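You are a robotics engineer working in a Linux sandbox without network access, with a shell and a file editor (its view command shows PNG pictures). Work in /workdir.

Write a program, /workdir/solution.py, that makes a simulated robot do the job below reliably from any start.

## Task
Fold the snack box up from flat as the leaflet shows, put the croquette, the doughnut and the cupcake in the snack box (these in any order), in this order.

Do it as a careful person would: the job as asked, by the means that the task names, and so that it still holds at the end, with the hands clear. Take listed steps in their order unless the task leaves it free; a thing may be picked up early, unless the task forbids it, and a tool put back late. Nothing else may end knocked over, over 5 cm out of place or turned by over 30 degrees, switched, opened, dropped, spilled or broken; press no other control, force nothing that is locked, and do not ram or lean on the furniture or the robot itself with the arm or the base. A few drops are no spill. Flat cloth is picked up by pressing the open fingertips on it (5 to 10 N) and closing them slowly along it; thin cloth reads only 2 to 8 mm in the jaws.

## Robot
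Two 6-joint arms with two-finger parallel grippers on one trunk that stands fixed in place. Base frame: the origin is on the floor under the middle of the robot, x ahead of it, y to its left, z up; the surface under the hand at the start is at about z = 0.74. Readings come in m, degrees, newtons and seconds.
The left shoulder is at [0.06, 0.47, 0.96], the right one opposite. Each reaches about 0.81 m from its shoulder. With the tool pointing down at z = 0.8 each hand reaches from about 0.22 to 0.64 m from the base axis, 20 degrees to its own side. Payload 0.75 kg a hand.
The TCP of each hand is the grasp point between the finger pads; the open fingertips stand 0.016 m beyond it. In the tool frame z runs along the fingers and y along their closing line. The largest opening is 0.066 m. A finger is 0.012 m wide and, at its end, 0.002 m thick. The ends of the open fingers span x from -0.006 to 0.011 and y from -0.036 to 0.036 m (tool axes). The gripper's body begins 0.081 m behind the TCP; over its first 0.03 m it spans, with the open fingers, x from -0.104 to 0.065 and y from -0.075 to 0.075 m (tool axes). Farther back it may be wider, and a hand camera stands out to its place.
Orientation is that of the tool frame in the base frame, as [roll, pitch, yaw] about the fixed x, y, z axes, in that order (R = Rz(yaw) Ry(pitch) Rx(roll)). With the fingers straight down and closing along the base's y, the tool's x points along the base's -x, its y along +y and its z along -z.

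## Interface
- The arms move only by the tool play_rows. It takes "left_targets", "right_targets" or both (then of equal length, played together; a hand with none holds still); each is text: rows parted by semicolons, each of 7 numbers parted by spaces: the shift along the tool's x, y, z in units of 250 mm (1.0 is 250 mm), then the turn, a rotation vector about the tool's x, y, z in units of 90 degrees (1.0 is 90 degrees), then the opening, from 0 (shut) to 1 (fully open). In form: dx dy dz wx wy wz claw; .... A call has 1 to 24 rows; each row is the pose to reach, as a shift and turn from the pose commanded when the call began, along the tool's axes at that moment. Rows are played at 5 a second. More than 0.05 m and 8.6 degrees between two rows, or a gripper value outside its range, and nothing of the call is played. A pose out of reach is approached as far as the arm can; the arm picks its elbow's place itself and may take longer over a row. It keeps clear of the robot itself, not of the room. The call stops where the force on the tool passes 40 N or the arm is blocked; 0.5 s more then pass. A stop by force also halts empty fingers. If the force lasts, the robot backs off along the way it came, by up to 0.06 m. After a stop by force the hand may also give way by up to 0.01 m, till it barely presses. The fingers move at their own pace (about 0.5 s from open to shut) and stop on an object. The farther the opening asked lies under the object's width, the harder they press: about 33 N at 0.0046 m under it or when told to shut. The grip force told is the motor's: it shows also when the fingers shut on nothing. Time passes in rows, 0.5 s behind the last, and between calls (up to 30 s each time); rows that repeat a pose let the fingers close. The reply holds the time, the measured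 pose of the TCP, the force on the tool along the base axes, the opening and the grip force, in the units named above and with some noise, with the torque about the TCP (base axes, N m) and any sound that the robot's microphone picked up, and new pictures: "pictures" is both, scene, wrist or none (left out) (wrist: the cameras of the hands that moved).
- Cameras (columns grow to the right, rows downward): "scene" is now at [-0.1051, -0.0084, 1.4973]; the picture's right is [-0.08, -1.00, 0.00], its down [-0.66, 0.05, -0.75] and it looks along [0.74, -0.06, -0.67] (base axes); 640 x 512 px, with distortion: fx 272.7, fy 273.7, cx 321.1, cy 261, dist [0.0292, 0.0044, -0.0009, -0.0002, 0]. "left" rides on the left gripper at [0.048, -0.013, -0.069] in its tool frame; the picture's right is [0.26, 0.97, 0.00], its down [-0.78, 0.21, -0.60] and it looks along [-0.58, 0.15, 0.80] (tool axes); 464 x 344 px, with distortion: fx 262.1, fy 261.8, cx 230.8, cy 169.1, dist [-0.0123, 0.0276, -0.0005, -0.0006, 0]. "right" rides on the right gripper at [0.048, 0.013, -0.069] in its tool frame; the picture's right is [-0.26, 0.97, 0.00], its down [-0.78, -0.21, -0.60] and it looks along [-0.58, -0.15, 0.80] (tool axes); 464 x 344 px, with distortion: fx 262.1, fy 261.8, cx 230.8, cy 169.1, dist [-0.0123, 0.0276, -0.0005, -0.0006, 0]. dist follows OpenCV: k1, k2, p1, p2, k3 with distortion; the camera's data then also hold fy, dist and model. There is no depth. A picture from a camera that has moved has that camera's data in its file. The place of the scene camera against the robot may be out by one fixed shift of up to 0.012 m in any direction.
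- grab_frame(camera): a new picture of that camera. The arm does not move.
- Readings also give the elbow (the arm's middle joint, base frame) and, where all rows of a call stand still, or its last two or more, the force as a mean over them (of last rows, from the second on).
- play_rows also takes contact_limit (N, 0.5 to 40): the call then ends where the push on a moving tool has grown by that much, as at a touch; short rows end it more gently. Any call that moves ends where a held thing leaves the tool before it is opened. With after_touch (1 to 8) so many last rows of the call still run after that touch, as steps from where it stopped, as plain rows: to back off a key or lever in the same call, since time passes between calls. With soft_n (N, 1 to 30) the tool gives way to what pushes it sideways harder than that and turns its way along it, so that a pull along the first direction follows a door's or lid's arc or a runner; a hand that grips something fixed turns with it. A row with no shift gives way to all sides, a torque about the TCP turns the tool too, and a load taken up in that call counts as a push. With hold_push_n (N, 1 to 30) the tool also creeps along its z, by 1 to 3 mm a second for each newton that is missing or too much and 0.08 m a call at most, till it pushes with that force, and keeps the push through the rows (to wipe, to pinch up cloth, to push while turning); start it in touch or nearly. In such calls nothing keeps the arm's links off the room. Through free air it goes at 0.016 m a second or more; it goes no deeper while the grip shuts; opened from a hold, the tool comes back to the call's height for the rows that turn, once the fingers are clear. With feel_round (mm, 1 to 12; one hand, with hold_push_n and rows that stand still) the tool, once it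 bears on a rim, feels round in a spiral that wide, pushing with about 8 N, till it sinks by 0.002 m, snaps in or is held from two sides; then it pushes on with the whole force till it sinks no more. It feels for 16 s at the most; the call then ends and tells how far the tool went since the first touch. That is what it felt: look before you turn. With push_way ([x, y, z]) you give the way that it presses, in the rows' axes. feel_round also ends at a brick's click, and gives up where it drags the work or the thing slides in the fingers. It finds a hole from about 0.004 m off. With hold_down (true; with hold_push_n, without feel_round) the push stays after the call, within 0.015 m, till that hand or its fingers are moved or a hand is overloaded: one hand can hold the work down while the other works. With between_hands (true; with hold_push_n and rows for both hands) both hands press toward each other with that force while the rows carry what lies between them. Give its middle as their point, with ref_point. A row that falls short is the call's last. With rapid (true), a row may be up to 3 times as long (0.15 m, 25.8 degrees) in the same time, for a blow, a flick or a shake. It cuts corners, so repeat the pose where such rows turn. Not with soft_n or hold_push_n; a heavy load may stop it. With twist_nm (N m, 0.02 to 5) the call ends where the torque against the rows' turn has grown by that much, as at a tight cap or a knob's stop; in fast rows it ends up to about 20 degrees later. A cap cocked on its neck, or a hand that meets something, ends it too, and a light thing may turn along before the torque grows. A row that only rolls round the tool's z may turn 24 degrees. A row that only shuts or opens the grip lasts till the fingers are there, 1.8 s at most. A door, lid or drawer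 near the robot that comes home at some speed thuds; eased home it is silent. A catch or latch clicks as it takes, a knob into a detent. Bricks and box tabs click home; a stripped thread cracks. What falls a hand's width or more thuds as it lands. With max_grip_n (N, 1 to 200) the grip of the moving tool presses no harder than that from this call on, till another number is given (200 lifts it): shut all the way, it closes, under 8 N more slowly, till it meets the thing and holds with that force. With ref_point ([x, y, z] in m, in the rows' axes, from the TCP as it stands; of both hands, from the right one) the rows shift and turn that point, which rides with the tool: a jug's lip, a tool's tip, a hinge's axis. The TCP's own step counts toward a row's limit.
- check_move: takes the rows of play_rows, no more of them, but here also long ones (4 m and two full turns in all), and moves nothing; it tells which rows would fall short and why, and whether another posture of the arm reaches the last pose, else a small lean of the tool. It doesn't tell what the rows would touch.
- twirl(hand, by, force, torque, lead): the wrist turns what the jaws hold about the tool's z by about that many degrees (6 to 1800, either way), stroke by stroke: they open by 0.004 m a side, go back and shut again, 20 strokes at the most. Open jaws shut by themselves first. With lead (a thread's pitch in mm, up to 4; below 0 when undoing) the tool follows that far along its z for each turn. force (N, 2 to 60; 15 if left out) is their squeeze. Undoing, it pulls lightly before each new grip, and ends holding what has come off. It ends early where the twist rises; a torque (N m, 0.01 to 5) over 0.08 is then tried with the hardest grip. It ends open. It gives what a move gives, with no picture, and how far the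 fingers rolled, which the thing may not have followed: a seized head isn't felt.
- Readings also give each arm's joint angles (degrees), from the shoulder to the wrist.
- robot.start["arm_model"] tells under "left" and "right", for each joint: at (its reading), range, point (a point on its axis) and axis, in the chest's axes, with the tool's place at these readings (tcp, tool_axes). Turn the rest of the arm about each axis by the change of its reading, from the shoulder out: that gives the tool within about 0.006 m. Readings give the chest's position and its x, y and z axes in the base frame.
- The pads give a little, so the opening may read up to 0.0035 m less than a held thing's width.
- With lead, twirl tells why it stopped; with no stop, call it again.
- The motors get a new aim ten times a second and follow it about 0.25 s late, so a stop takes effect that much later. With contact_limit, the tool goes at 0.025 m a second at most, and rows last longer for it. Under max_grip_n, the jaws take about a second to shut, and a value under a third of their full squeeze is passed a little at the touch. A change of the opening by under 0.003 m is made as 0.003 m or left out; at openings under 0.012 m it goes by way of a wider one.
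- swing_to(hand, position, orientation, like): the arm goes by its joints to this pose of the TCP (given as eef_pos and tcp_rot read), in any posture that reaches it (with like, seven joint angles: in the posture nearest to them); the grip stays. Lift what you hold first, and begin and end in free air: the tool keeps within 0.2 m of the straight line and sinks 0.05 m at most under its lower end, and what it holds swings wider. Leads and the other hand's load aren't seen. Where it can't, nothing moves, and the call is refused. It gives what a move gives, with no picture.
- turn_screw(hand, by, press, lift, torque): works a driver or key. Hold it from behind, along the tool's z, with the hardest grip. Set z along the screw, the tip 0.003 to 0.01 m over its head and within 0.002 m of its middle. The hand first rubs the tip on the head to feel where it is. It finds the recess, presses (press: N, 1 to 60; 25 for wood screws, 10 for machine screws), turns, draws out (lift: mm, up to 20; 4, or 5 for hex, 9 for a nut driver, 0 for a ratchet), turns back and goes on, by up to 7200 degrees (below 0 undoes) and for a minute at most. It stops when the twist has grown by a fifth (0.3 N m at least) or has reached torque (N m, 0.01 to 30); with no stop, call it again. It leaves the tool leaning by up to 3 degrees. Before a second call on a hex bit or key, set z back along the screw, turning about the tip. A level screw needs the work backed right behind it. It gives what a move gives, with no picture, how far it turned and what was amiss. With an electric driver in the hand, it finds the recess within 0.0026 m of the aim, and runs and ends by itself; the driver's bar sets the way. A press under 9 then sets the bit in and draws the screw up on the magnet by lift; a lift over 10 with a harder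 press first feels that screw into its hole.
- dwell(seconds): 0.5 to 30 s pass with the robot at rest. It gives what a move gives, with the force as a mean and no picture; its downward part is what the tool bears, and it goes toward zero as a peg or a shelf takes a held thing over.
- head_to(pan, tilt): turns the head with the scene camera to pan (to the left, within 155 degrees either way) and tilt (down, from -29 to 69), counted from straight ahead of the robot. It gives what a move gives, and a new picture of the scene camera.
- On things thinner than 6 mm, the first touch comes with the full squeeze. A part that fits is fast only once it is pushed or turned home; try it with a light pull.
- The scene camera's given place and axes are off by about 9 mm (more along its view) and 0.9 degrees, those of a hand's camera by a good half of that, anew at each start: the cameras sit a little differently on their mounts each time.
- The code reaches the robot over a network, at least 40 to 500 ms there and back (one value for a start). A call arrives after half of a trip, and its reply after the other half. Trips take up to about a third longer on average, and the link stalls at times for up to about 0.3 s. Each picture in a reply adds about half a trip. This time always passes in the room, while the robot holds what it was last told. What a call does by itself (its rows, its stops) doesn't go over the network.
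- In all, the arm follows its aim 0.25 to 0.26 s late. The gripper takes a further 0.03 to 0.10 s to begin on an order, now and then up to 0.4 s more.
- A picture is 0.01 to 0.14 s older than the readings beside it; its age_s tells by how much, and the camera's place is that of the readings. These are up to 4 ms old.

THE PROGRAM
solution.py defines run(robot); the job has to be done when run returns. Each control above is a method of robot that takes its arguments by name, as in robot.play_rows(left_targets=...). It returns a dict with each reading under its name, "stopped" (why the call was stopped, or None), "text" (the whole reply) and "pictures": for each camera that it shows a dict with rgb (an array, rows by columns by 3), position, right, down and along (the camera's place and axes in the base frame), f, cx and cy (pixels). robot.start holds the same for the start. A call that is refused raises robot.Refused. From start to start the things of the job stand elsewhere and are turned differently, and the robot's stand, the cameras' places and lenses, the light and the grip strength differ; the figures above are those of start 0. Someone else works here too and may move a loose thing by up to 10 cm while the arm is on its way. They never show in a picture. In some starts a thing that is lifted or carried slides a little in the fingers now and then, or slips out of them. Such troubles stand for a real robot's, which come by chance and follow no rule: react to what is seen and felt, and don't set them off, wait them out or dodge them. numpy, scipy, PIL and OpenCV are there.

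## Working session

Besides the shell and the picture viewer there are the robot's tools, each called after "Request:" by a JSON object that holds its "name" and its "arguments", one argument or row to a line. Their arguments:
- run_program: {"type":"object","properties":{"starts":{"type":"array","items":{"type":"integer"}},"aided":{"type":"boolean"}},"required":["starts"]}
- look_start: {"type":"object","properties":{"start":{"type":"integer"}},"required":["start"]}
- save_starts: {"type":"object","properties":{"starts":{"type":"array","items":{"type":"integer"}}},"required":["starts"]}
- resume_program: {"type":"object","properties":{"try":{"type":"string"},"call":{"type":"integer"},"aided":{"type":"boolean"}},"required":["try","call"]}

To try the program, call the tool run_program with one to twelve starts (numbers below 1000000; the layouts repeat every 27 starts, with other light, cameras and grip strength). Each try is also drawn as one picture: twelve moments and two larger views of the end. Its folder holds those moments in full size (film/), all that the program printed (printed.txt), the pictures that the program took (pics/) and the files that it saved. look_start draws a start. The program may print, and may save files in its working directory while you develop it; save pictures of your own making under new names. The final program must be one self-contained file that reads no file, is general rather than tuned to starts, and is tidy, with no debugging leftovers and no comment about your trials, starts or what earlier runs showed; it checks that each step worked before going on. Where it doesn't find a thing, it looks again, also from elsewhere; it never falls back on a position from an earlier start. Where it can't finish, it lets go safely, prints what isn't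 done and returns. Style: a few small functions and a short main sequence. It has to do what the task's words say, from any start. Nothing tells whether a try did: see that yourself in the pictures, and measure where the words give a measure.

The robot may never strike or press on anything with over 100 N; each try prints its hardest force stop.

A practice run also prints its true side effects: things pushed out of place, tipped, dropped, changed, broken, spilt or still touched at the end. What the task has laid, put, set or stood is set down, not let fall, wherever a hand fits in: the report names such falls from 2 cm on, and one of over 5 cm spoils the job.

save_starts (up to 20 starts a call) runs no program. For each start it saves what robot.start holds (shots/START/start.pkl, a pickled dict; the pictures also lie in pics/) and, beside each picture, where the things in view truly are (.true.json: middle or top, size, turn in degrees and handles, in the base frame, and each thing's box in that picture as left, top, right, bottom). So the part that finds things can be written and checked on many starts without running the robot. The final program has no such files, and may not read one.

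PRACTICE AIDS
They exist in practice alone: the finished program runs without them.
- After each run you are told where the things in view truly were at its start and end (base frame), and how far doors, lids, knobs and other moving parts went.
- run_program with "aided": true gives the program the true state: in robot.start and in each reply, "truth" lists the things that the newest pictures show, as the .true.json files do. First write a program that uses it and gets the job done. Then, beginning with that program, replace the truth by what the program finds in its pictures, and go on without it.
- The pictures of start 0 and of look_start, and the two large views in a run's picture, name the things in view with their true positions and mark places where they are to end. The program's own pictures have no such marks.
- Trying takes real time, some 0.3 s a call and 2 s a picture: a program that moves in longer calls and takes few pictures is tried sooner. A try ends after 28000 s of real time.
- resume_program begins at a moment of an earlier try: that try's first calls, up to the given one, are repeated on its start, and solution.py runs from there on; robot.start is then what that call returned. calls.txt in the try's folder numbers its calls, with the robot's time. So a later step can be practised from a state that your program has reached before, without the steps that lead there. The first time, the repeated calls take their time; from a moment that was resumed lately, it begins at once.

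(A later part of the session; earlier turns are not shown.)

Request:
{"name": "run_program", "arguments": {
  "starts": [1020,1022,1023,1024,1025,1009,1002,1004]
}}

```text
start 1020: the program ran to its end; ended at 962 s after 662 calls; force stops 2, the hardest at 40 N; side effects: none; picture: runs/078_start1020/film.png
truly, at the start (base frame, m): snack box middle [0.322, 0.117, 0.741], turned 101.0 degrees; croquette middle [0.298, -0.375, 0.759], turned 146.0 degrees; snack box inside top [0.318, 0.116, 0.743], turned 101.0 degrees; doughnut middle [0.346, -0.305, 0.756], turned 146.0 degrees; cupcake middle [0.396, -0.233, 0.763], turned 146.0 degrees; snack box left outer wall middle [0.345, -0.003, 0.741], turned to 0.0 degrees (shut 90.0, open 0.0); snack box front wall middle [0.41, 0.135, 0.741], turned to 0.0 degrees (shut 90.0, open 0.0); snack box left wall top middle [0.351, -0.03, 0.741], turned to 0.0 degrees (shut 90.0, open 0.0); snack box left front ear middle [0.433, 0.013, 0.741], turned to 0.0 degrees (shut 90.0, open 0.0); snack box back wall middle [0.233, 0.099, 0.741], turned to 0.0 degrees (shut 90.0, open 0.0); snack box left inner wall middle [0.356, -0.056, 0.741], turned to 0.0 degrees (shut 90.0, open 0.0); snack box left back ear middle [0.258, -0.022, 0.741], turned to 0.0 degrees (shut 90.0, open 0.0); cake tray middle [0.346, -0.305, 0.746], turned 146.0 degrees; snack box right outer wall middle [0.298, 0.237, 0.741], turned to 0.0 degrees (shut 90.0, open 0.0); snack box right front ear middle [0.385, 0.256, 0.741], turned to 0.0 degrees (shut 90.0, open 0.0); snack box right wall top middle [0.292, 0.264, 0.741], turned to 0.0 degrees (shut 90.0, open 0.0)
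truly, at the end (base frame, m): snack box middle [0.409, 0.015, 0.741], turned -6.0 degrees; croquette middle [0.403, 0.01, 0.758], turned -96.0 degrees; snack box inside top [0.41, 0.019, 0.743], turned -6.0 degrees; doughnut middle [0.46, 0.013, 0.755], turned 112.0 degrees; cupcake middle [0.349, 0.019, 0.762], turned 100.0 degrees; cake tray middle [0.346, -0.305, 0.746], turned 146.0 degrees; snack box back wall middle [0.416, 0.082, 0.766], turned to 89.5 degrees (shut 90.0, open 0.0); snack box front wall middle [0.403, -0.051, 0.766], turned to 90.6 degrees (shut 90.0, open 0.0); snack box left wall top middle [0.314, 0.025, 0.79], turned to 84.3 degrees (shut 90.0, open 0.0); snack box left inner wall middle [0.318, 0.024, 0.767], turned to 94.8 degrees (shut 90.0, open 0.0); snack box left outer wall middle [0.311, 0.025, 0.766], turned to 89.4 degrees (shut 90.0, open 0.0); snack box right back ear middle [0.508, 0.043, 0.765], turned to 89.6 degrees (shut 90.0, open 0.0)
truly, parts that move: snack box left outer wall turns from 90 (shut) to 0 (open) degrees: 0 at the start, 0 to 90.7 on the way, 89.4 at the end; snack box front wall turns from 90 (shut) to 0 (open) degrees: 0 at the start, 0 to 128.4 on the way, 90.6 at the end; snack box left wall top turns from 90 (shut) to 0 (open) degrees: 0 at the start, -0.1 to 99.4 on the way, 84.3 at the end; snack box left front ear turns from 90 (shut) to 0 (open) degrees: 0 at the start, 0 to 142.1 on the way, 89.6 at the end; snack box back wall turns from 90 (shut) to 0 (open) degrees: 0 at the start, 0 to 144 on the way, 89.5 at the end; snack box left inner wall turns from 90 (shut) to 0 (open) degrees: 0 at the start, -0.1 to 108.1 on the way, 94.8 at the end; snack box left back ear turns from 90 (shut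) to 0 (open) degrees: 0 at the start, -16.7 to 134 on the way, 89.5 at the end; snack box right outer wall turns from 90 (shut) to 0 (open) degrees: 0 at the start, 0 to 90.6 on the way, 89.4 at the end
The box is folded and the food is in it.

start 1022: the program ran to its end; ended at 1072 s after 629 calls; force stops 0; side effects: none; picture: runs/078_start1022/film.png
truly, at the start (base frame, m): snack box middle [0.42, 0.092, 0.741], turned -50.0 degrees; croquette middle [0.521, -0.259, 0.759], turned 100.0 degrees; snack box inside top [0.423, 0.094, 0.743], turned -50.0 degrees; doughnut middle [0.605, -0.245, 0.756], turned 100.0 degrees; cupcake middle [0.691, -0.23, 0.763], turned 100.0 degrees; snack box front wall middle [0.35, 0.034, 0.741], turned to 0.0 degrees (shut 90.0, open 0.0); snack box left front ear middle [0.272, 0.13, 0.741], turned to 0.0 degrees (shut 90.0, open 0.0); snack box left outer wall middle [0.342, 0.186, 0.741], turned to 0.0 degrees (shut 90.0, open 0.0); snack box left wall top middle [0.324, 0.207, 0.741], turned to 0.0 degrees (shut 90.0, open 0.0); snack box left inner wall middle [0.307, 0.227, 0.741], turned to 0.0 degrees (shut 90.0, open 0.0); snack box right front ear middle [0.431, -0.061, 0.741], turned to 0.0 degrees (shut 90.0, open 0.0); snack box back wall middle [0.49, 0.149, 0.741], turned to 0.0 degrees (shut 90.0, open 0.0); snack box left back ear middle [0.409, 0.244, 0.741], turned to 0.0 degrees (shut 90.0, open 0.0); snack box right outer wall middle [0.498, -0.003, 0.741], turned to 0.0 degrees (shut 90.0, open 0.0); cake tray middle [0.605, -0.245, 0.746], turned 100.0 degrees; snack box right wall top middle [0.516, -0.024, 0.741], turned to 0.0 degrees (shut 90.0, open 0.0)
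truly, at the end (base frame, m): snack box middle [0.387, 0.032, 0.741], turned 179.0 degrees; croquette middle [0.385, 0.033, 0.758], turned 87.0 degrees; snack box inside top [0.387, 0.028, 0.743], turned 179.0 degrees; doughnut middle [0.335, 0.03, 0.755], turned 73.0 degrees; cupcake middle [0.434, 0.023, 0.762], turned 76.0 degrees; snack box front wall middle [0.389, 0.098, 0.766], turned to 89.4 degrees (shut 90.0, open 0.0); cake tray middle [0.605, -0.245, 0.746], turned 100.0 degrees; snack box right wall top middle [0.292, 0.034, 0.79], turned to 81.3 degrees (shut 90.0, open 0.0); snack box right inner wall middle [0.296, 0.034, 0.767], turned to 97.7 degrees (shut 90.0, open 0.0); snack box right outer wall middle [0.289, 0.034, 0.766], turned to 89.5 degrees (shut 90.0, open 0.0); snack box left front ear middle [0.483, 0.067, 0.765], turned to 89.6 degrees (shut 90.0, open 0.0); snack box back wall middle [0.386, -0.035, 0.766], turned to 90.7 degrees (shut 90.0, open 0.0); snack box left wall top middle [0.482, 0.029, 0.79], turned to 82.8 degrees (shut 90.0, open 0.0); snack box left inner wall middle [0.479, 0.029, 0.767], turned to 96.2 degrees (shut 90.0, open 0.0); snack box left outer wall middle [0.486, 0.029, 0.766], turned to 89.4 degrees (shut 90.0, open 0.0)
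truly, parts that move: snack box front wall turns from 90 (shut) to 0 (open) degrees: 0 at the start, 0 to 145.2 on the way, 89.4 at the end; snack box left front ear turns from 90 (shut) to 0 (open) degrees: 0 at the start, -19.7 to 130.9 on the way, 89.6 at the end; snack box left outer wall turns from 90 (shut) to 0 (open) degrees: 0 at the start, 0 to 90.6 on the way, 89.4 at the end; snack box left wall top turns from 90 (shut) to 0 (open) degrees: 0 at the start, -0.1 to 99.9 on the way, 82.8 at the end; snack box left inner wall turns from 90 (shut) to 0 (open) degrees: 0 at the start, -0.1 to 109.7 on the way, 96.2 at the end; snack box right front ear turns from 90 (shut) to 0 (open) degrees: 0 at the start, -19.7 to 137.2 on the way, 89.6 at the end; snack box back wall turns from 90 (shut) to 0 (open) degrees: 0 at the start, 0 to 129.1 on the way, 90.7 at the end; snack box left back ear turns from 90 (shut) to 0 (open) degrees: 0 at the start, 0 to 153.1 on the way, 89.6 at the end
The box is folded and the food is in it.

start 1023: the program ran to its end; ended at 1103 s after 620 calls; force stops 0; side effects: none; picture: runs/078_start1023/film.png
truly, at the start (base frame, m): snack box middle [0.353, 0.184, 0.741], turned -140.0 degrees; croquette middle [0.393, -0.202, 0.759], turned -20.0 degrees; snack box inside top [0.356, 0.181, 0.743], turned -140.0 degrees; doughnut middle [0.364, -0.282, 0.756], turned -20.0 degrees; cupcake middle [0.334, -0.365, 0.763], turned -20.0 degrees; cake tray middle [0.364, -0.282, 0.746], turned -20.0 degrees; snack box right back ear middle [0.315, 0.035, 0.741], turned to 0.0 degrees (shut 90.0, open 0.0); snack box right wall top middle [0.238, 0.087, 0.741], turned to 0.0 degrees (shut 90.0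, open 0.0); snack box right outer wall middle [0.259, 0.105, 0.741], turned to 0.0 degrees (shut 90.0, open 0.0); snack box right inner wall middle [0.217, 0.07, 0.741], turned to 0.0 degrees (shut 90.0, open 0.0); snack box right front ear middle [0.2, 0.172, 0.741], turned to 0.0 degrees (shut 90.0, open 0.0); snack box back wall middle [0.411, 0.114, 0.741], turned to 0.0 degrees (shut 90.0, open 0.0); snack box front wall middle [0.295, 0.253, 0.741], turned to 0.0 degrees (shut 90.0, open 0.0); snack box left back ear middle [0.506, 0.195, 0.741], turned to 0.0 degrees (shut 90.0, open 0.0); snack box left outer wall middle [0.447, 0.262, 0.741], turned to 0.0 degrees (shut 90.0, open 0.0); snack box left wall top middle [0.468, 0.28, 0.741], turned to 0.0 degrees (shut 90.0, open 0.0)
truly, at the end (base frame, m): snack box middle [0.4, 0.022, 0.741], turned 177.0 degrees; croquette middle [0.395, 0.018, 0.758], turned 87.0 degrees; snack box inside top [0.4, 0.018, 0.743], turned 177.0 degrees; doughnut middle [0.459, 0.021, 0.755], turned -53.0 degrees; cupcake middle [0.346, 0.024, 0.762], turned -41.0 degrees; cake tray middle [0.364, -0.282, 0.746], turned -20.0 degrees; snack box front wall middle [0.404, 0.088, 0.766], turned to 89.5 degrees (shut 90.0, open 0.0); snack box right wall top middle [0.305, 0.027, 0.789], turned to 93.1 degrees (shut 90.0, open 0.0); snack box back wall middle [0.396, -0.045, 0.766], turned to 90.5 degrees (shut 90.0, open 0.0); snack box right outer wall middle [0.302, 0.027, 0.766], turned to 89.4 degrees (shut 90.0, open 0.0); snack box right inner wall middle [0.309, 0.027, 0.766], turned to 86.1 degrees (shut 90.0, open 0.0); snack box left front ear middle [0.497, 0.053, 0.765], turned to 89.6 degrees (shut 90.0, open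 0.0); snack box left wall top middle [0.495, 0.016, 0.79], turned to 90.0 degrees (shut 90.0, open 0.0); snack box left inner wall middle [0.491, 0.016, 0.766], turned to 89.2 degrees (shut 90.0, open 0.0)
truly, parts that move: snack box right back ear turns from 90 (shut) to 0 (open) degrees: 0 at the start, 0 to 141.4 on the way, 89.6 at the end; snack box right wall top turns from 90 (shut) to 0 (open) degrees: 0 at the start, -0.1 to 99.2 on the way, 93.1 at the end; snack box right outer wall turns from 90 (shut) to 0 (open) degrees: 0 at the start, 0 to 90.7 on the way, 89.4 at the end; snack box right inner wall turns from 90 (shut) to 0 (open) degrees: 0 at the start, 0 to 107.4 on the way, 86.1 at the end; snack box right front ear turns from 90 (shut) to 0 (open) degrees: 0 at the start, -16.7 to 136.7 on the way, 89.6 at the end; snack box back wall turns from 90 (shut) to 0 (open) degrees: 0 at the start, 0 to 127.5 on the way, 90.5 at the end; snack box front wall turns from 90 (shut) to 0 (open) degrees: 0 at the start, 0 to 144 on the way, 89.5 at the end; snack box left back ear turns from 90 (shut) to 0 (open) degrees: 0 at the start, 0 to 148.8 on the way, 89.6 at the end
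The box is folded and the food is in it.

start 1024: the program ran to its end; ended at 1226 s after 715 calls; force stops 0; side effects: none; picture: runs/078_start1024/film.png
truly, at the start (base frame, m): snack box middle [0.375, 0.037, 0.741], turned -108.0 degrees; croquette middle [0.38, -0.447, 0.759], turned -164.0 degrees; snack box inside top [0.379, 0.036, 0.743], turned -108.0 degrees; doughnut middle [0.358, -0.365, 0.756], turned -164.0 degrees; cupcake middle [0.334, -0.28, 0.763], turned -164.0 degrees; snack box right front ear middle [0.251, -0.052, 0.741], turned to 0.0 degrees (shut 90.0, open 0.0); snack box front wall middle [0.289, 0.066, 0.741], turned to 0.0 degrees (shut 90.0, open 0.0); snack box right outer wall middle [0.336, -0.079, 0.741], turned to 0.0 degrees (shut 90.0, open 0.0); snack box right wall top middle [0.328, -0.105, 0.741], turned to 0.0 degrees (shut 90.0, open 0.0); snack box right inner wall middle [0.319, -0.13, 0.741], turned to 0.0 degrees (shut 90.0, open 0.0); snack box right back ear middle [0.421, -0.109, 0.741], turned to 0.0 degrees (shut 90.0, open 0.0); snack box back wall middle [0.461, 0.008, 0.741], turned to 0.0 degrees (shut 90.0, open 0.0); snack box left front ear middle [0.33, 0.183, 0.741], turned to 0.0 degrees (shut 90.0, open 0.0); snack box left outer wall middle [0.414, 0.153, 0.741], turned to 0.0 degrees (shut 90.0, open 0.0); cake tray middle [0.358, -0.365, 0.746], turned -164.0 degrees; snack box left wall top middle [0.423, 0.179, 0.741], turned to 0.0 degrees (shut 90.0, open 0.0)
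truly, at the end (base frame, m): snack box middle [0.393, 0.028, 0.741], turned 177.0 degrees; croquette middle [0.39, 0.031, 0.758], turned -93.0 degrees; snack box inside top [0.393, 0.024, 0.743], turned 177.0 degrees; doughnut middle [0.446, 0.027, 0.755], turned 177.0 degrees; cupcake middle [0.334, 0.03, 0.762], turned 160.0 degrees; cake tray middle [0.358, -0.365, 0.746], turned -164.0 degrees; snack box front wall middle [0.397, 0.095, 0.766], turned to 89.5 degrees (shut 90.0, open 0.0); snack box right wall top middle [0.298, 0.033, 0.789], turned to 93.1 degrees (shut 90.0, open 0.0); snack box back wall middle [0.39, -0.038, 0.766], turned to 90.4 degrees (shut 90.0, open 0.0); snack box right inner wall middle [0.302, 0.033, 0.766], turned to 86.0 degrees (shut 90.0, open 0.0); snack box right outer wall middle [0.295, 0.033, 0.766], turned to 89.4 degrees (shut 90.0, open 0.0); snack box left front ear middle [0.49, 0.06, 0.765], turned to 89.6 degrees (shut 90.0, open 0.0); snack box left wall top middle [0.488, 0.023, 0.789], turned to 91.5 degrees (shut 90.0, open 0.0); snack box left inner wall middle [0.485, 0.023, 0.766], turned to 87.7 degrees (shut 90.0, open 0.0); snack box left outer wall middle [0.492, 0.023, 0.766], turned to 89.4 degrees (shut 90.0, open 0.0)
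truly, parts that move: snack box right front ear turns from 90 (shut) to 0 (open) degrees: 0 at the start, -13.4 to 137.9 on the way, 89.6 at the end; snack box front wall turns from 90 (shut) to 0 (open) degrees: 0 at the start, 0 to 142.8 on the way, 89.5 at the end; snack box right outer wall turns from 90 (shut) to 0 (open) degrees: 0 at the start, -0.1 to 90.8 on the way, 89.4 at the end; snack box right wall top turns from 90 (shut) to 0 (open) degrees: 0 at the start, -0.1 to 99 on the way, 93.1 at the end; snack box right inner wall turns from 90 (shut) to 0 (open) degrees: 0 at the start, 0 to 105.8 on the way, 86 at the end; snack box right back ear turns from 90 (shut) to 0 (open) degrees: 0 at the start, 0 to 141.1 on the way, 89.6 at the end; snack box back wall turns from 90 (shut) to 0 (open) degrees: 0 at the start, 0 to 129.6 on the way, 90.4 at the end; snack box left front ear turns from 90 (shut) to 0 (open) degrees: 0 at the start, -13.4 to 136.4 on the way, 89.6 at the end
Not done: the doughnut is not in the box

start 1025: the program ran to its end; ended at 968 s after 623 calls; force stops 0; side effects: none; picture: runs/078_start1025/film.png
truly, at the start (base frame, m): snack box middle [0.445, 0.152, 0.741], turned 80.0 degrees; croquette middle [0.403, -0.337, 0.759], turned 81.0 degrees; snack box inside top [0.441, 0.153, 0.743], turned 80.0 degrees; doughnut middle [0.487, -0.35, 0.756], turned 81.0 degrees; cupcake middle [0.573, -0.364, 0.763], turned 81.0 degrees; snack box left back ear middle [0.334, 0.046, 0.741], turned to 0.0 degrees (shut 90.0, open 0.0); snack box left outer wall middle [0.422, 0.032, 0.741], turned to 0.0 degrees (shut 90.0, open 0.0); snack box back wall middle [0.356, 0.169, 0.741], turned to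 0.0 degrees (shut 90.0, open 0.0); snack box left wall top middle [0.417, 0.005, 0.741], turned to 0.0 degrees (shut 90.0, open 0.0); snack box left inner wall middle [0.413, -0.022, 0.741], turned to 0.0 degrees (shut 90.0, open 0.0); snack box left front ear middle [0.51, 0.014, 0.741], turned to 0.0 degrees (shut 90.0, open 0.0); snack box front wall middle [0.534, 0.136, 0.741], turned to 0.0 degrees (shut 90.0, open 0.0); snack box right back ear middle [0.38, 0.291, 0.741], turned to 0.0 degrees (shut 90.0, open 0.0); snack box right outer wall middle [0.467, 0.273, 0.741], turned to 0.0 degrees (shut 90.0, open 0.0); cake tray middle [0.487, -0.35, 0.746], turned 81.0 degrees; snack box right wall top middle [0.472, 0.3, 0.741], turned to 0.0 degrees (shut 90.0, open 0.0)
truly, at the end (base frame, m): snack box middle [0.392, 0.034, 0.741], turned -2.0 degrees; croquette middle [0.386, 0.034, 0.758], turned 87.0 degrees; snack box inside top [0.392, 0.038, 0.743], turned -2.0 degrees; doughnut middle [0.444, 0.034, 0.755], turned 66.0 degrees; cupcake middle [0.337, 0.034, 0.762], turned 67.0 degrees; cake tray middle [0.486, -0.351, 0.746], turned 81.0 degrees; snack box back wall middle [0.394, 0.101, 0.766], turned to 89.5 degrees (shut 90.0, open 0.0); snack box left wall top middle [0.297, 0.037, 0.79], turned to 81.6 degrees (shut 90.0, open 0.0); snack box left inner wall middle [0.3, 0.037, 0.767], turned to 97.4 degrees (shut 90.0, open 0.0); snack box left outer wall middle [0.293, 0.037, 0.766], turned to 89.5 degrees (shut 90.0, open 0.0); snack box right back ear middle [0.488, 0.069, 0.765], turned to 89.6 degrees (shut 90.0, open 0.0); snack box front wall middle [0.39, -0.032, 0.766], turned to 90.1 degrees (shut 90.0, open 0.0); snack box right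 wall top middle [0.487, 0.032, 0.79], turned to 85.8 degrees (shut 90.0, open 0.0); snack box right inner wall middle [0.483, 0.032, 0.766], turned to 93.4 degrees (shut 90.0, open 0.0); snack box right outer wall middle [0.49, 0.032, 0.766], turned to 89.4 degrees (shut 90.0, open 0.0)
truly, parts that move: snack box left back ear turns from 90 (shut) to 0 (open) degrees: 0 at the start, -18.9 to 134.8 on the way, 89.6 at the end; snack box left outer wall turns from 90 (shut) to 0 (open) degrees: 0 at the start, 0 to 90.7 on the way, 89.5 at the end; snack box back wall turns from 90 (shut) to 0 (open) degrees: 0 at the start, 0 to 144.9 on the way, 89.5 at the end; snack box left wall top turns from 90 (shut) to 0 (open) degrees: 0 at the start, -0.1 to 99.1 on the way, 81.6 at the end; snack box left inner wall turns from 90 (shut) to 0 (open) degrees: 0 at the start, 0 to 109.6 on the way, 97.4 at the end; snack box left front ear turns from 90 (shut) to 0 (open) degrees: 0 at the start, 0 to 137.8 on the way, 89.6 at the end; snack box front wall turns from 90 (shut) to 0 (open) degrees: 0 at the start, 0 to 129.2 on the way, 90.1 at the end; snack box right back ear turns from 90 (shut) to 0 (open) degrees: 0 at the start, -18.9 to 133.2 on the way, 89.6 at the end
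The box is folded and the food is in it.

start 1009: the program ran to its end; ended at 1012 s after 610 calls; force stops 0; side effects: none; picture: runs/078_start1009/film.png
truly, at the start (base frame, m): snack box middle [0.435, 0.247, 0.741], turned -80.0 degrees; croquette middle [0.476, -0.111, 0.759], turned -66.0 degrees; snack box inside top [0.439, 0.247, 0.743], turned -80.0 degrees; doughnut middle [0.398, -0.145, 0.756], turned -66.0 degrees; cupcake middle [0.318, -0.181, 0.763], turned -66.0 degrees; cake tray middle [0.398, -0.145, 0.746], turned -66.0 degrees; snack box front wall middle [0.346, 0.231, 0.741], turned to 0.0 degrees (shut 90.0, open 0.0); snack box right front ear middle [0.368, 0.109, 0.741], turned to 0.0 degrees (shut 90.0, open 0.0); snack box left front ear middle [0.326, 0.354, 0.741], turned to 0.0 degrees (shut 90.0, open 0.0); snack box right outer wall middle [0.456, 0.126, 0.741], turned to 0.0 degrees (shut 90.0, open 0.0); snack box left outer wall middle [0.415, 0.367, 0.741], turned to 0.0 degrees (shut 90.0, open 0.0); snack box right wall top middle [0.461, 0.099, 0.741], turned to 0.0 degrees (shut 90.0, open 0.0); snack box back wall middle [0.525, 0.262, 0.741], turned to 0.0 degrees (shut 90.0, open 0.0); snack box left wall top middle [0.41, 0.394, 0.741], turned to 0.0 degrees (shut 90.0, open 0.0); snack box right inner wall middle [0.465, 0.072, 0.741], turned to 0.0 degrees (shut 90.0, open 0.0); snack box right back ear middle [0.545, 0.139, 0.741], turned to 0.0 degrees (shut 90.0, open 0.0)
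truly, at the end (base frame, m): snack box middle [0.388, 0.03, 0.741], turned -179.0 degrees; croquette middle [0.387, 0.031, 0.758], turned -90.0 degrees; snack box inside top [0.388, 0.026, 0.743], turned -179.0 degrees; doughnut middle [0.335, 0.03, 0.755], turned -109.0 degrees; cupcake middle [0.447, 0.034, 0.762], turned -108.0 degrees; cake tray middle [0.405, -0.166, 0.746], turned -72.0 degrees; snack box front wall middle [0.387, 0.096, 0.766], turned to 89.5 degrees (shut 90.0, open 0.0); snack box right wall top middle [0.292, 0.028, 0.79], turned to 87.9 degrees (shut 90.0, open 0.0); snack box left front ear middle [0.482, 0.068, 0.765], turned to 89.6 degrees (shut 90.0, open 0.0); snack box back wall middle [0.388, -0.037, 0.766], turned to 90.6 degrees (shut 90.0, open 0.0); snack box right inner wall middle [0.296, 0.028, 0.766], turned to 91.3 degrees (shut 90.0, open 0.0); snack box right outer wall middle [0.289, 0.028, 0.766], turned to 89.4 degrees (shut 90.0, open 0.0); snack box left wall top middle [0.483, 0.031, 0.789], turned to 91.1 degrees (shut 90.0, open 0.0); snack box leaflet middle [0.708, 0.235, 0.873], turned -92.0 degrees; snack box left inner wall middle [0.479, 0.031, 0.766], turned to 88.1 degrees (shut 90.0, open 0.0); snack box left outer wall middle [0.486, 0.031, 0.766], turned to 89.4 degrees (shut 90.0, open 0.0)
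truly, parts that move: snack box front wall turns from 90 (shut) to 0 (open) degrees: 0 at the start, 0 to 143.8 on the way, 89.5 at the end; snack box right front ear turns from 90 (shut) to 0 (open) degrees: 0 at the start, -16.1 to 135.3 on the way, 89.6 at the end; snack box left front ear turns from 90 (shut) to 0 (open) degrees: 0 at the start, -16.1 to 134.1 on the way, 89.6 at the end; snack box right outer wall turns from 90 (shut) to 0 (open) degrees: 0 at the start, -1.8 to 90.8 on the way, 89.4 at the end; snack box left outer wall turns from 90 (shut) to 0 (open) degrees: 0 at the start, 0 to 90.6 on the way, 89.4 at the end; snack box right wall top turns from 90 (shut) to 0 (open) degrees: 0 at the start, -0.3 to 99.1 on the way, 87.9 at the end; snack box back wall turns from 90 (shut) to 0 (open) degrees: 0 at the start, 0 to 129.9 on the way, 90.6 at the end; snack box left wall top turns from 90 (shut) to 0 (open) degrees: 0 at the start, -0.1 to 99.9 on the way, 91.1 at the end
The box is folded and the food is in it.

start 1002: the program ran to its end; ended at 796 s after 496 calls; force stops 2, the hardest at 40 N; side effects: none; picture: runs/078_start1002/film.png
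truly, at the start (base frame, m): snack box middle [0.355, 0.101, 0.741], turned 69.0 degrees; croquette middle [0.458, -0.357, 0.759], turned -43.0 degrees; snack box inside top [0.351, 0.103, 0.743], turned 69.0 degrees; doughnut middle [0.4, -0.419, 0.756], turned -43.0 degrees; cupcake middle [0.34, -0.483, 0.763], turned -43.0 degrees; snack box left wall top middle [0.301, -0.039, 0.741], turned to 0.0 degrees (shut 90.0, open 0.0); snack box left outer wall middle [0.311, -0.013, 0.741], turned to 0.0 degrees (shut 90.0, open 0.0); snack box left inner wall middle [0.292, -0.064, 0.741], turned to 0.0 degrees (shut 90.0, open 0.0); snack box left back ear middle [0.227, 0.017, 0.741], turned to 0.0 degrees (shut 90.0, open 0.0); snack box left front ear middle [0.394, -0.047, 0.741], turned to 0.0 degrees (shut 90.0, open 0.0); cake tray middle [0.4, -0.419, 0.746], turned -43.0 degrees; snack box back wall middle [0.27, 0.134, 0.741], turned to 0.0 degrees (shut 90.0, open 0.0); snack box front wall middle [0.44, 0.069, 0.741], turned to 0.0 degrees (shut 90.0, open 0.0); snack box right outer wall middle [0.399, 0.216, 0.741], turned to 0.0 degrees (shut 90.0, open 0.0); snack box right back ear middle [0.316, 0.249, 0.741], turned to 0.0 degrees (shut 90.0, open 0.0); snack box right front ear middle [0.483, 0.186, 0.741], turned to 0.0 degrees (shut 90.0, open 0.0)
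truly, at the end (base frame, m): snack box middle [0.395, 0.078, 0.741], turned 92.0 degrees; croquette middle [0.458, -0.357, 0.759], turned -43.0 degrees; snack box inside top [0.391, 0.078, 0.743], turned 92.0 degrees; doughnut middle [0.4, -0.419, 0.756], turned -43.0 degrees; cupcake middle [0.34, -0.483, 0.763], turned -43.0 degrees; cake tray middle [0.4, -0.419, 0.746], turned -43.0 degrees; snack box right inner wall middle [0.389, 0.255, 0.743], turned to 1.0 degrees (shut 90.0, open 0.0); snack box right back ear middle [0.318, 0.2, 0.764], turned to -4.7 degrees (shut 90.0, open 0.0); snack box right wall top middle [0.39, 0.228, 0.742], turned to 0.9 degrees (shut 90.0, open 0.0); snack box right outer wall middle [0.391, 0.2, 0.742], turned to 0.5 degrees (shut 90.0, open 0.0); snack box right front ear middle [0.463, 0.205, 0.764], turned to 0.2 degrees (shut 90.0, open 0.0); snack box back wall middle [0.325, 0.076, 0.765], turned to 80.8 degrees (shut 90.0, open 0.0); snack box left wall top middle [0.4, -0.05, 0.783], turned to 27.4 degrees (shut 90.0, open 0.0); snack box front wall middle [0.468, 0.081, 0.765], turned to 74.8 degrees (shut 90.0, open 0.0); snack box left inner wall middle [0.399, -0.033, 0.802], turned to 59.5 degrees (shut 90.0, open 0.0); snack box left outer wall middle [0.399, -0.035, 0.761], turned to 52.5 degrees (shut 90.0, open 0.0)
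truly, parts that move: snack box left wall top turns from 90 (shut) to 0 (open) degrees: 0 at the start, -0.1 to 99.3 on the way, 27.4 at the end; snack box left outer wall turns from 90 (shut) to 0 (open) degrees: 0 at the start, 0 to 92.5 on the way, 52.5 at the end; snack box left inner wall turns from 90 (shut) to 0 (open) degrees: 0 at the start, 0 to 109.8 on the way, 59.5 at the end; snack box left back ear turns from 90 (shut) to 0 (open) degrees: 0 at the start, -17.4 to 140.6 on the way, 82 at the end; snack box left front ear turns from 90 (shut) to 0 (open) degrees: 0 at the start, 0 to 136.7 on the way, 79.4 at the end; snack box back wall turns from 90 (shut) to 0 (open) degrees: 0 at the start, -0.1 to 144.3 on the way, 80.8 at the end; snack box front wall turns from 90 (shut) to 0 (open) degrees: 0 at the start, 0 to 128.2 on the way, 74.8 at the end; snack box right outer wall turns from 90 (shut) to 0 (open) degrees: 0 at the start, 0 to 2.3 on the way, 0.5 at the end
Stopped: an end wall does not lock
Not done: the box is not folded; the croquette is not in the box; the cupcake is not in the box; the doughnut is not in the box

start 1004: the program ran to its end; ended at 960 s after 589 calls; force stops 0; side effects: none; picture: runs/078_start1004/film.png
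truly, at the start (base frame, m): snack box middle [0.481, 0.195, 0.741], turned -94.0 degrees; croquette middle [0.545, -0.131, 0.759], turned -33.0 degrees; snack box inside top [0.485, 0.195, 0.743], turned -94.0 degrees; doughnut middle [0.499, -0.202, 0.756], turned -33.0 degrees; cupcake middle [0.451, -0.276, 0.763], turned -33.0 degrees; cake tray middle [0.499, -0.202, 0.746], turned -33.0 degrees; snack box right front ear middle [0.384, 0.076, 0.741], turned to 0.0 degrees (shut 90.0, open 0.0); snack box front wall middle [0.39, 0.2, 0.741], turned to 0.0 degrees (shut 90.0, open 0.0); snack box right outer wall middle [0.473, 0.073, 0.741], turned to 0.0 degrees (shut 90.0, open 0.0); snack box right inner wall middle [0.47, 0.018, 0.741], turned to 0.0 degrees (shut 90.0, open 0.0); snack box right wall top middle [0.471, 0.045, 0.741], turned to 0.0 degrees (shut 90.0, open 0.0); snack box left front ear middle [0.399, 0.324, 0.741], turned to 0.0 degrees (shut 90.0, open 0.0); snack box right back ear middle [0.562, 0.065, 0.741], turned to 0.0 degrees (shut 90.0, open 0.0); snack box left outer wall middle [0.488, 0.317, 0.741], turned to 0.0 degrees (shut 90.0, open 0.0); snack box back wall middle [0.571, 0.189, 0.741], turned to 0.0 degrees (shut 90.0, open 0.0); snack box left wall top middle [0.49, 0.344, 0.741], turned to 0.0 degrees (shut 90.0, open 0.0)
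truly, at the end (base frame, m): snack box middle [0.39, 0.038, 0.741], turned -179.0 degrees; croquette middle [0.388, 0.04, 0.758], turned 92.0 degrees; snack box inside top [0.39, 0.034, 0.743], turned -179.0 degrees; doughnut middle [0.34, 0.038, 0.755], turned -63.0 degrees; cupcake middle [0.45, 0.046, 0.762], turned -60.0 degrees; cake tray middle [0.499, -0.202, 0.746], turned -33.0 degrees; snack box front wall middle [0.39, 0.105, 0.766], turned to 89.5 degrees (shut 90.0, open 0.0); snack box right wall top middle [0.295, 0.037, 0.789], turned to 92.7 degrees (shut 90.0, open 0.0); snack box left front ear middle [0.485, 0.077, 0.765], turned to 89.6 degrees (shut 90.0, open 0.0); snack box right inner wall middle [0.299, 0.037, 0.766], turned to 86.5 degrees (shut 90.0, open 0.0); snack box right outer wall middle [0.292, 0.037, 0.766], turned to 89.4 degrees (shut 90.0, open 0.0); snack box back wall middle [0.391, -0.028, 0.766], turned to 90.4 degrees (shut 90.0, open 0.0); snack box left wall top middle [0.486, 0.039, 0.79], turned to 86.4 degrees (shut 90.0, open 0.0); snack box left inner wall middle [0.482, 0.039, 0.766], turned to 92.8 degrees (shut 90.0, open 0.0); snack box left outer wall middle [0.489, 0.039, 0.766], turned to 89.4 degrees (shut 90.0, open 0.0)
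truly, parts that move: snack box right front ear turns from 90 (shut) to 0 (open) degrees: 0 at the start, -14.7 to 134.4 on the way, 89.5 at the end; snack box front wall turns from 90 (shut) to 0 (open) degrees: 0 at the start, 0 to 143.4 on the way, 89.5 at the end; snack box right outer wall turns from 90 (shut) to 0 (open) degrees: 0 at the start, 0 to 91 on the way, 89.4 at the end; snack box right inner wall turns from 90 (shut) to 0 (open) degrees: 0 at the start, 0 to 108 on the way, 86.5 at the end; snack box right wall top turns from 90 (shut) to 0 (open) degrees: 0 at the start, -0.1 to 99.4 on the way, 92.7 at the end; snack box left front ear turns from 90 (shut) to 0 (open) degrees: 0 at the start, -14.7 to 140.9 on the way, 89.6 at the end; snack box right back ear turns from 90 (shut) to 0 (open) degrees: 0 at the start, 0 to 140.2 on the way, 89.6 at the end; snack box left outer wall turns from 90 (shut) to 0 (open) degrees: 0 at the start, 0 to 90.6 on the way, 89.4 at the end
The box is folded and the food is in it.
```

```bash
cd /workdir && ls && ls runs | tail -12
```

```text
__pycache__
build.py
dev.py
dev_solution.py
f.sh
fake.py
fake2.py
final.py
final_075.py
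final_077.py
fitk.py
harness.py
last.sh
lay.py
o.sh
p.sh
parts
parts_old62
parts_old63
pics
prim.py
q.sh
r.sh
reach.py
runs
s.sh
shots
show.py
sol_fold.py
solution.py
src
src_076
st.py
start0
tools_v.py
v
vis.py
077_start18
077_start19
077_start20
077_start22
078_start1002
078_start1004
078_start1009
078_start1020
078_start1022
078_start1023
078_start1024
078_start1025
```

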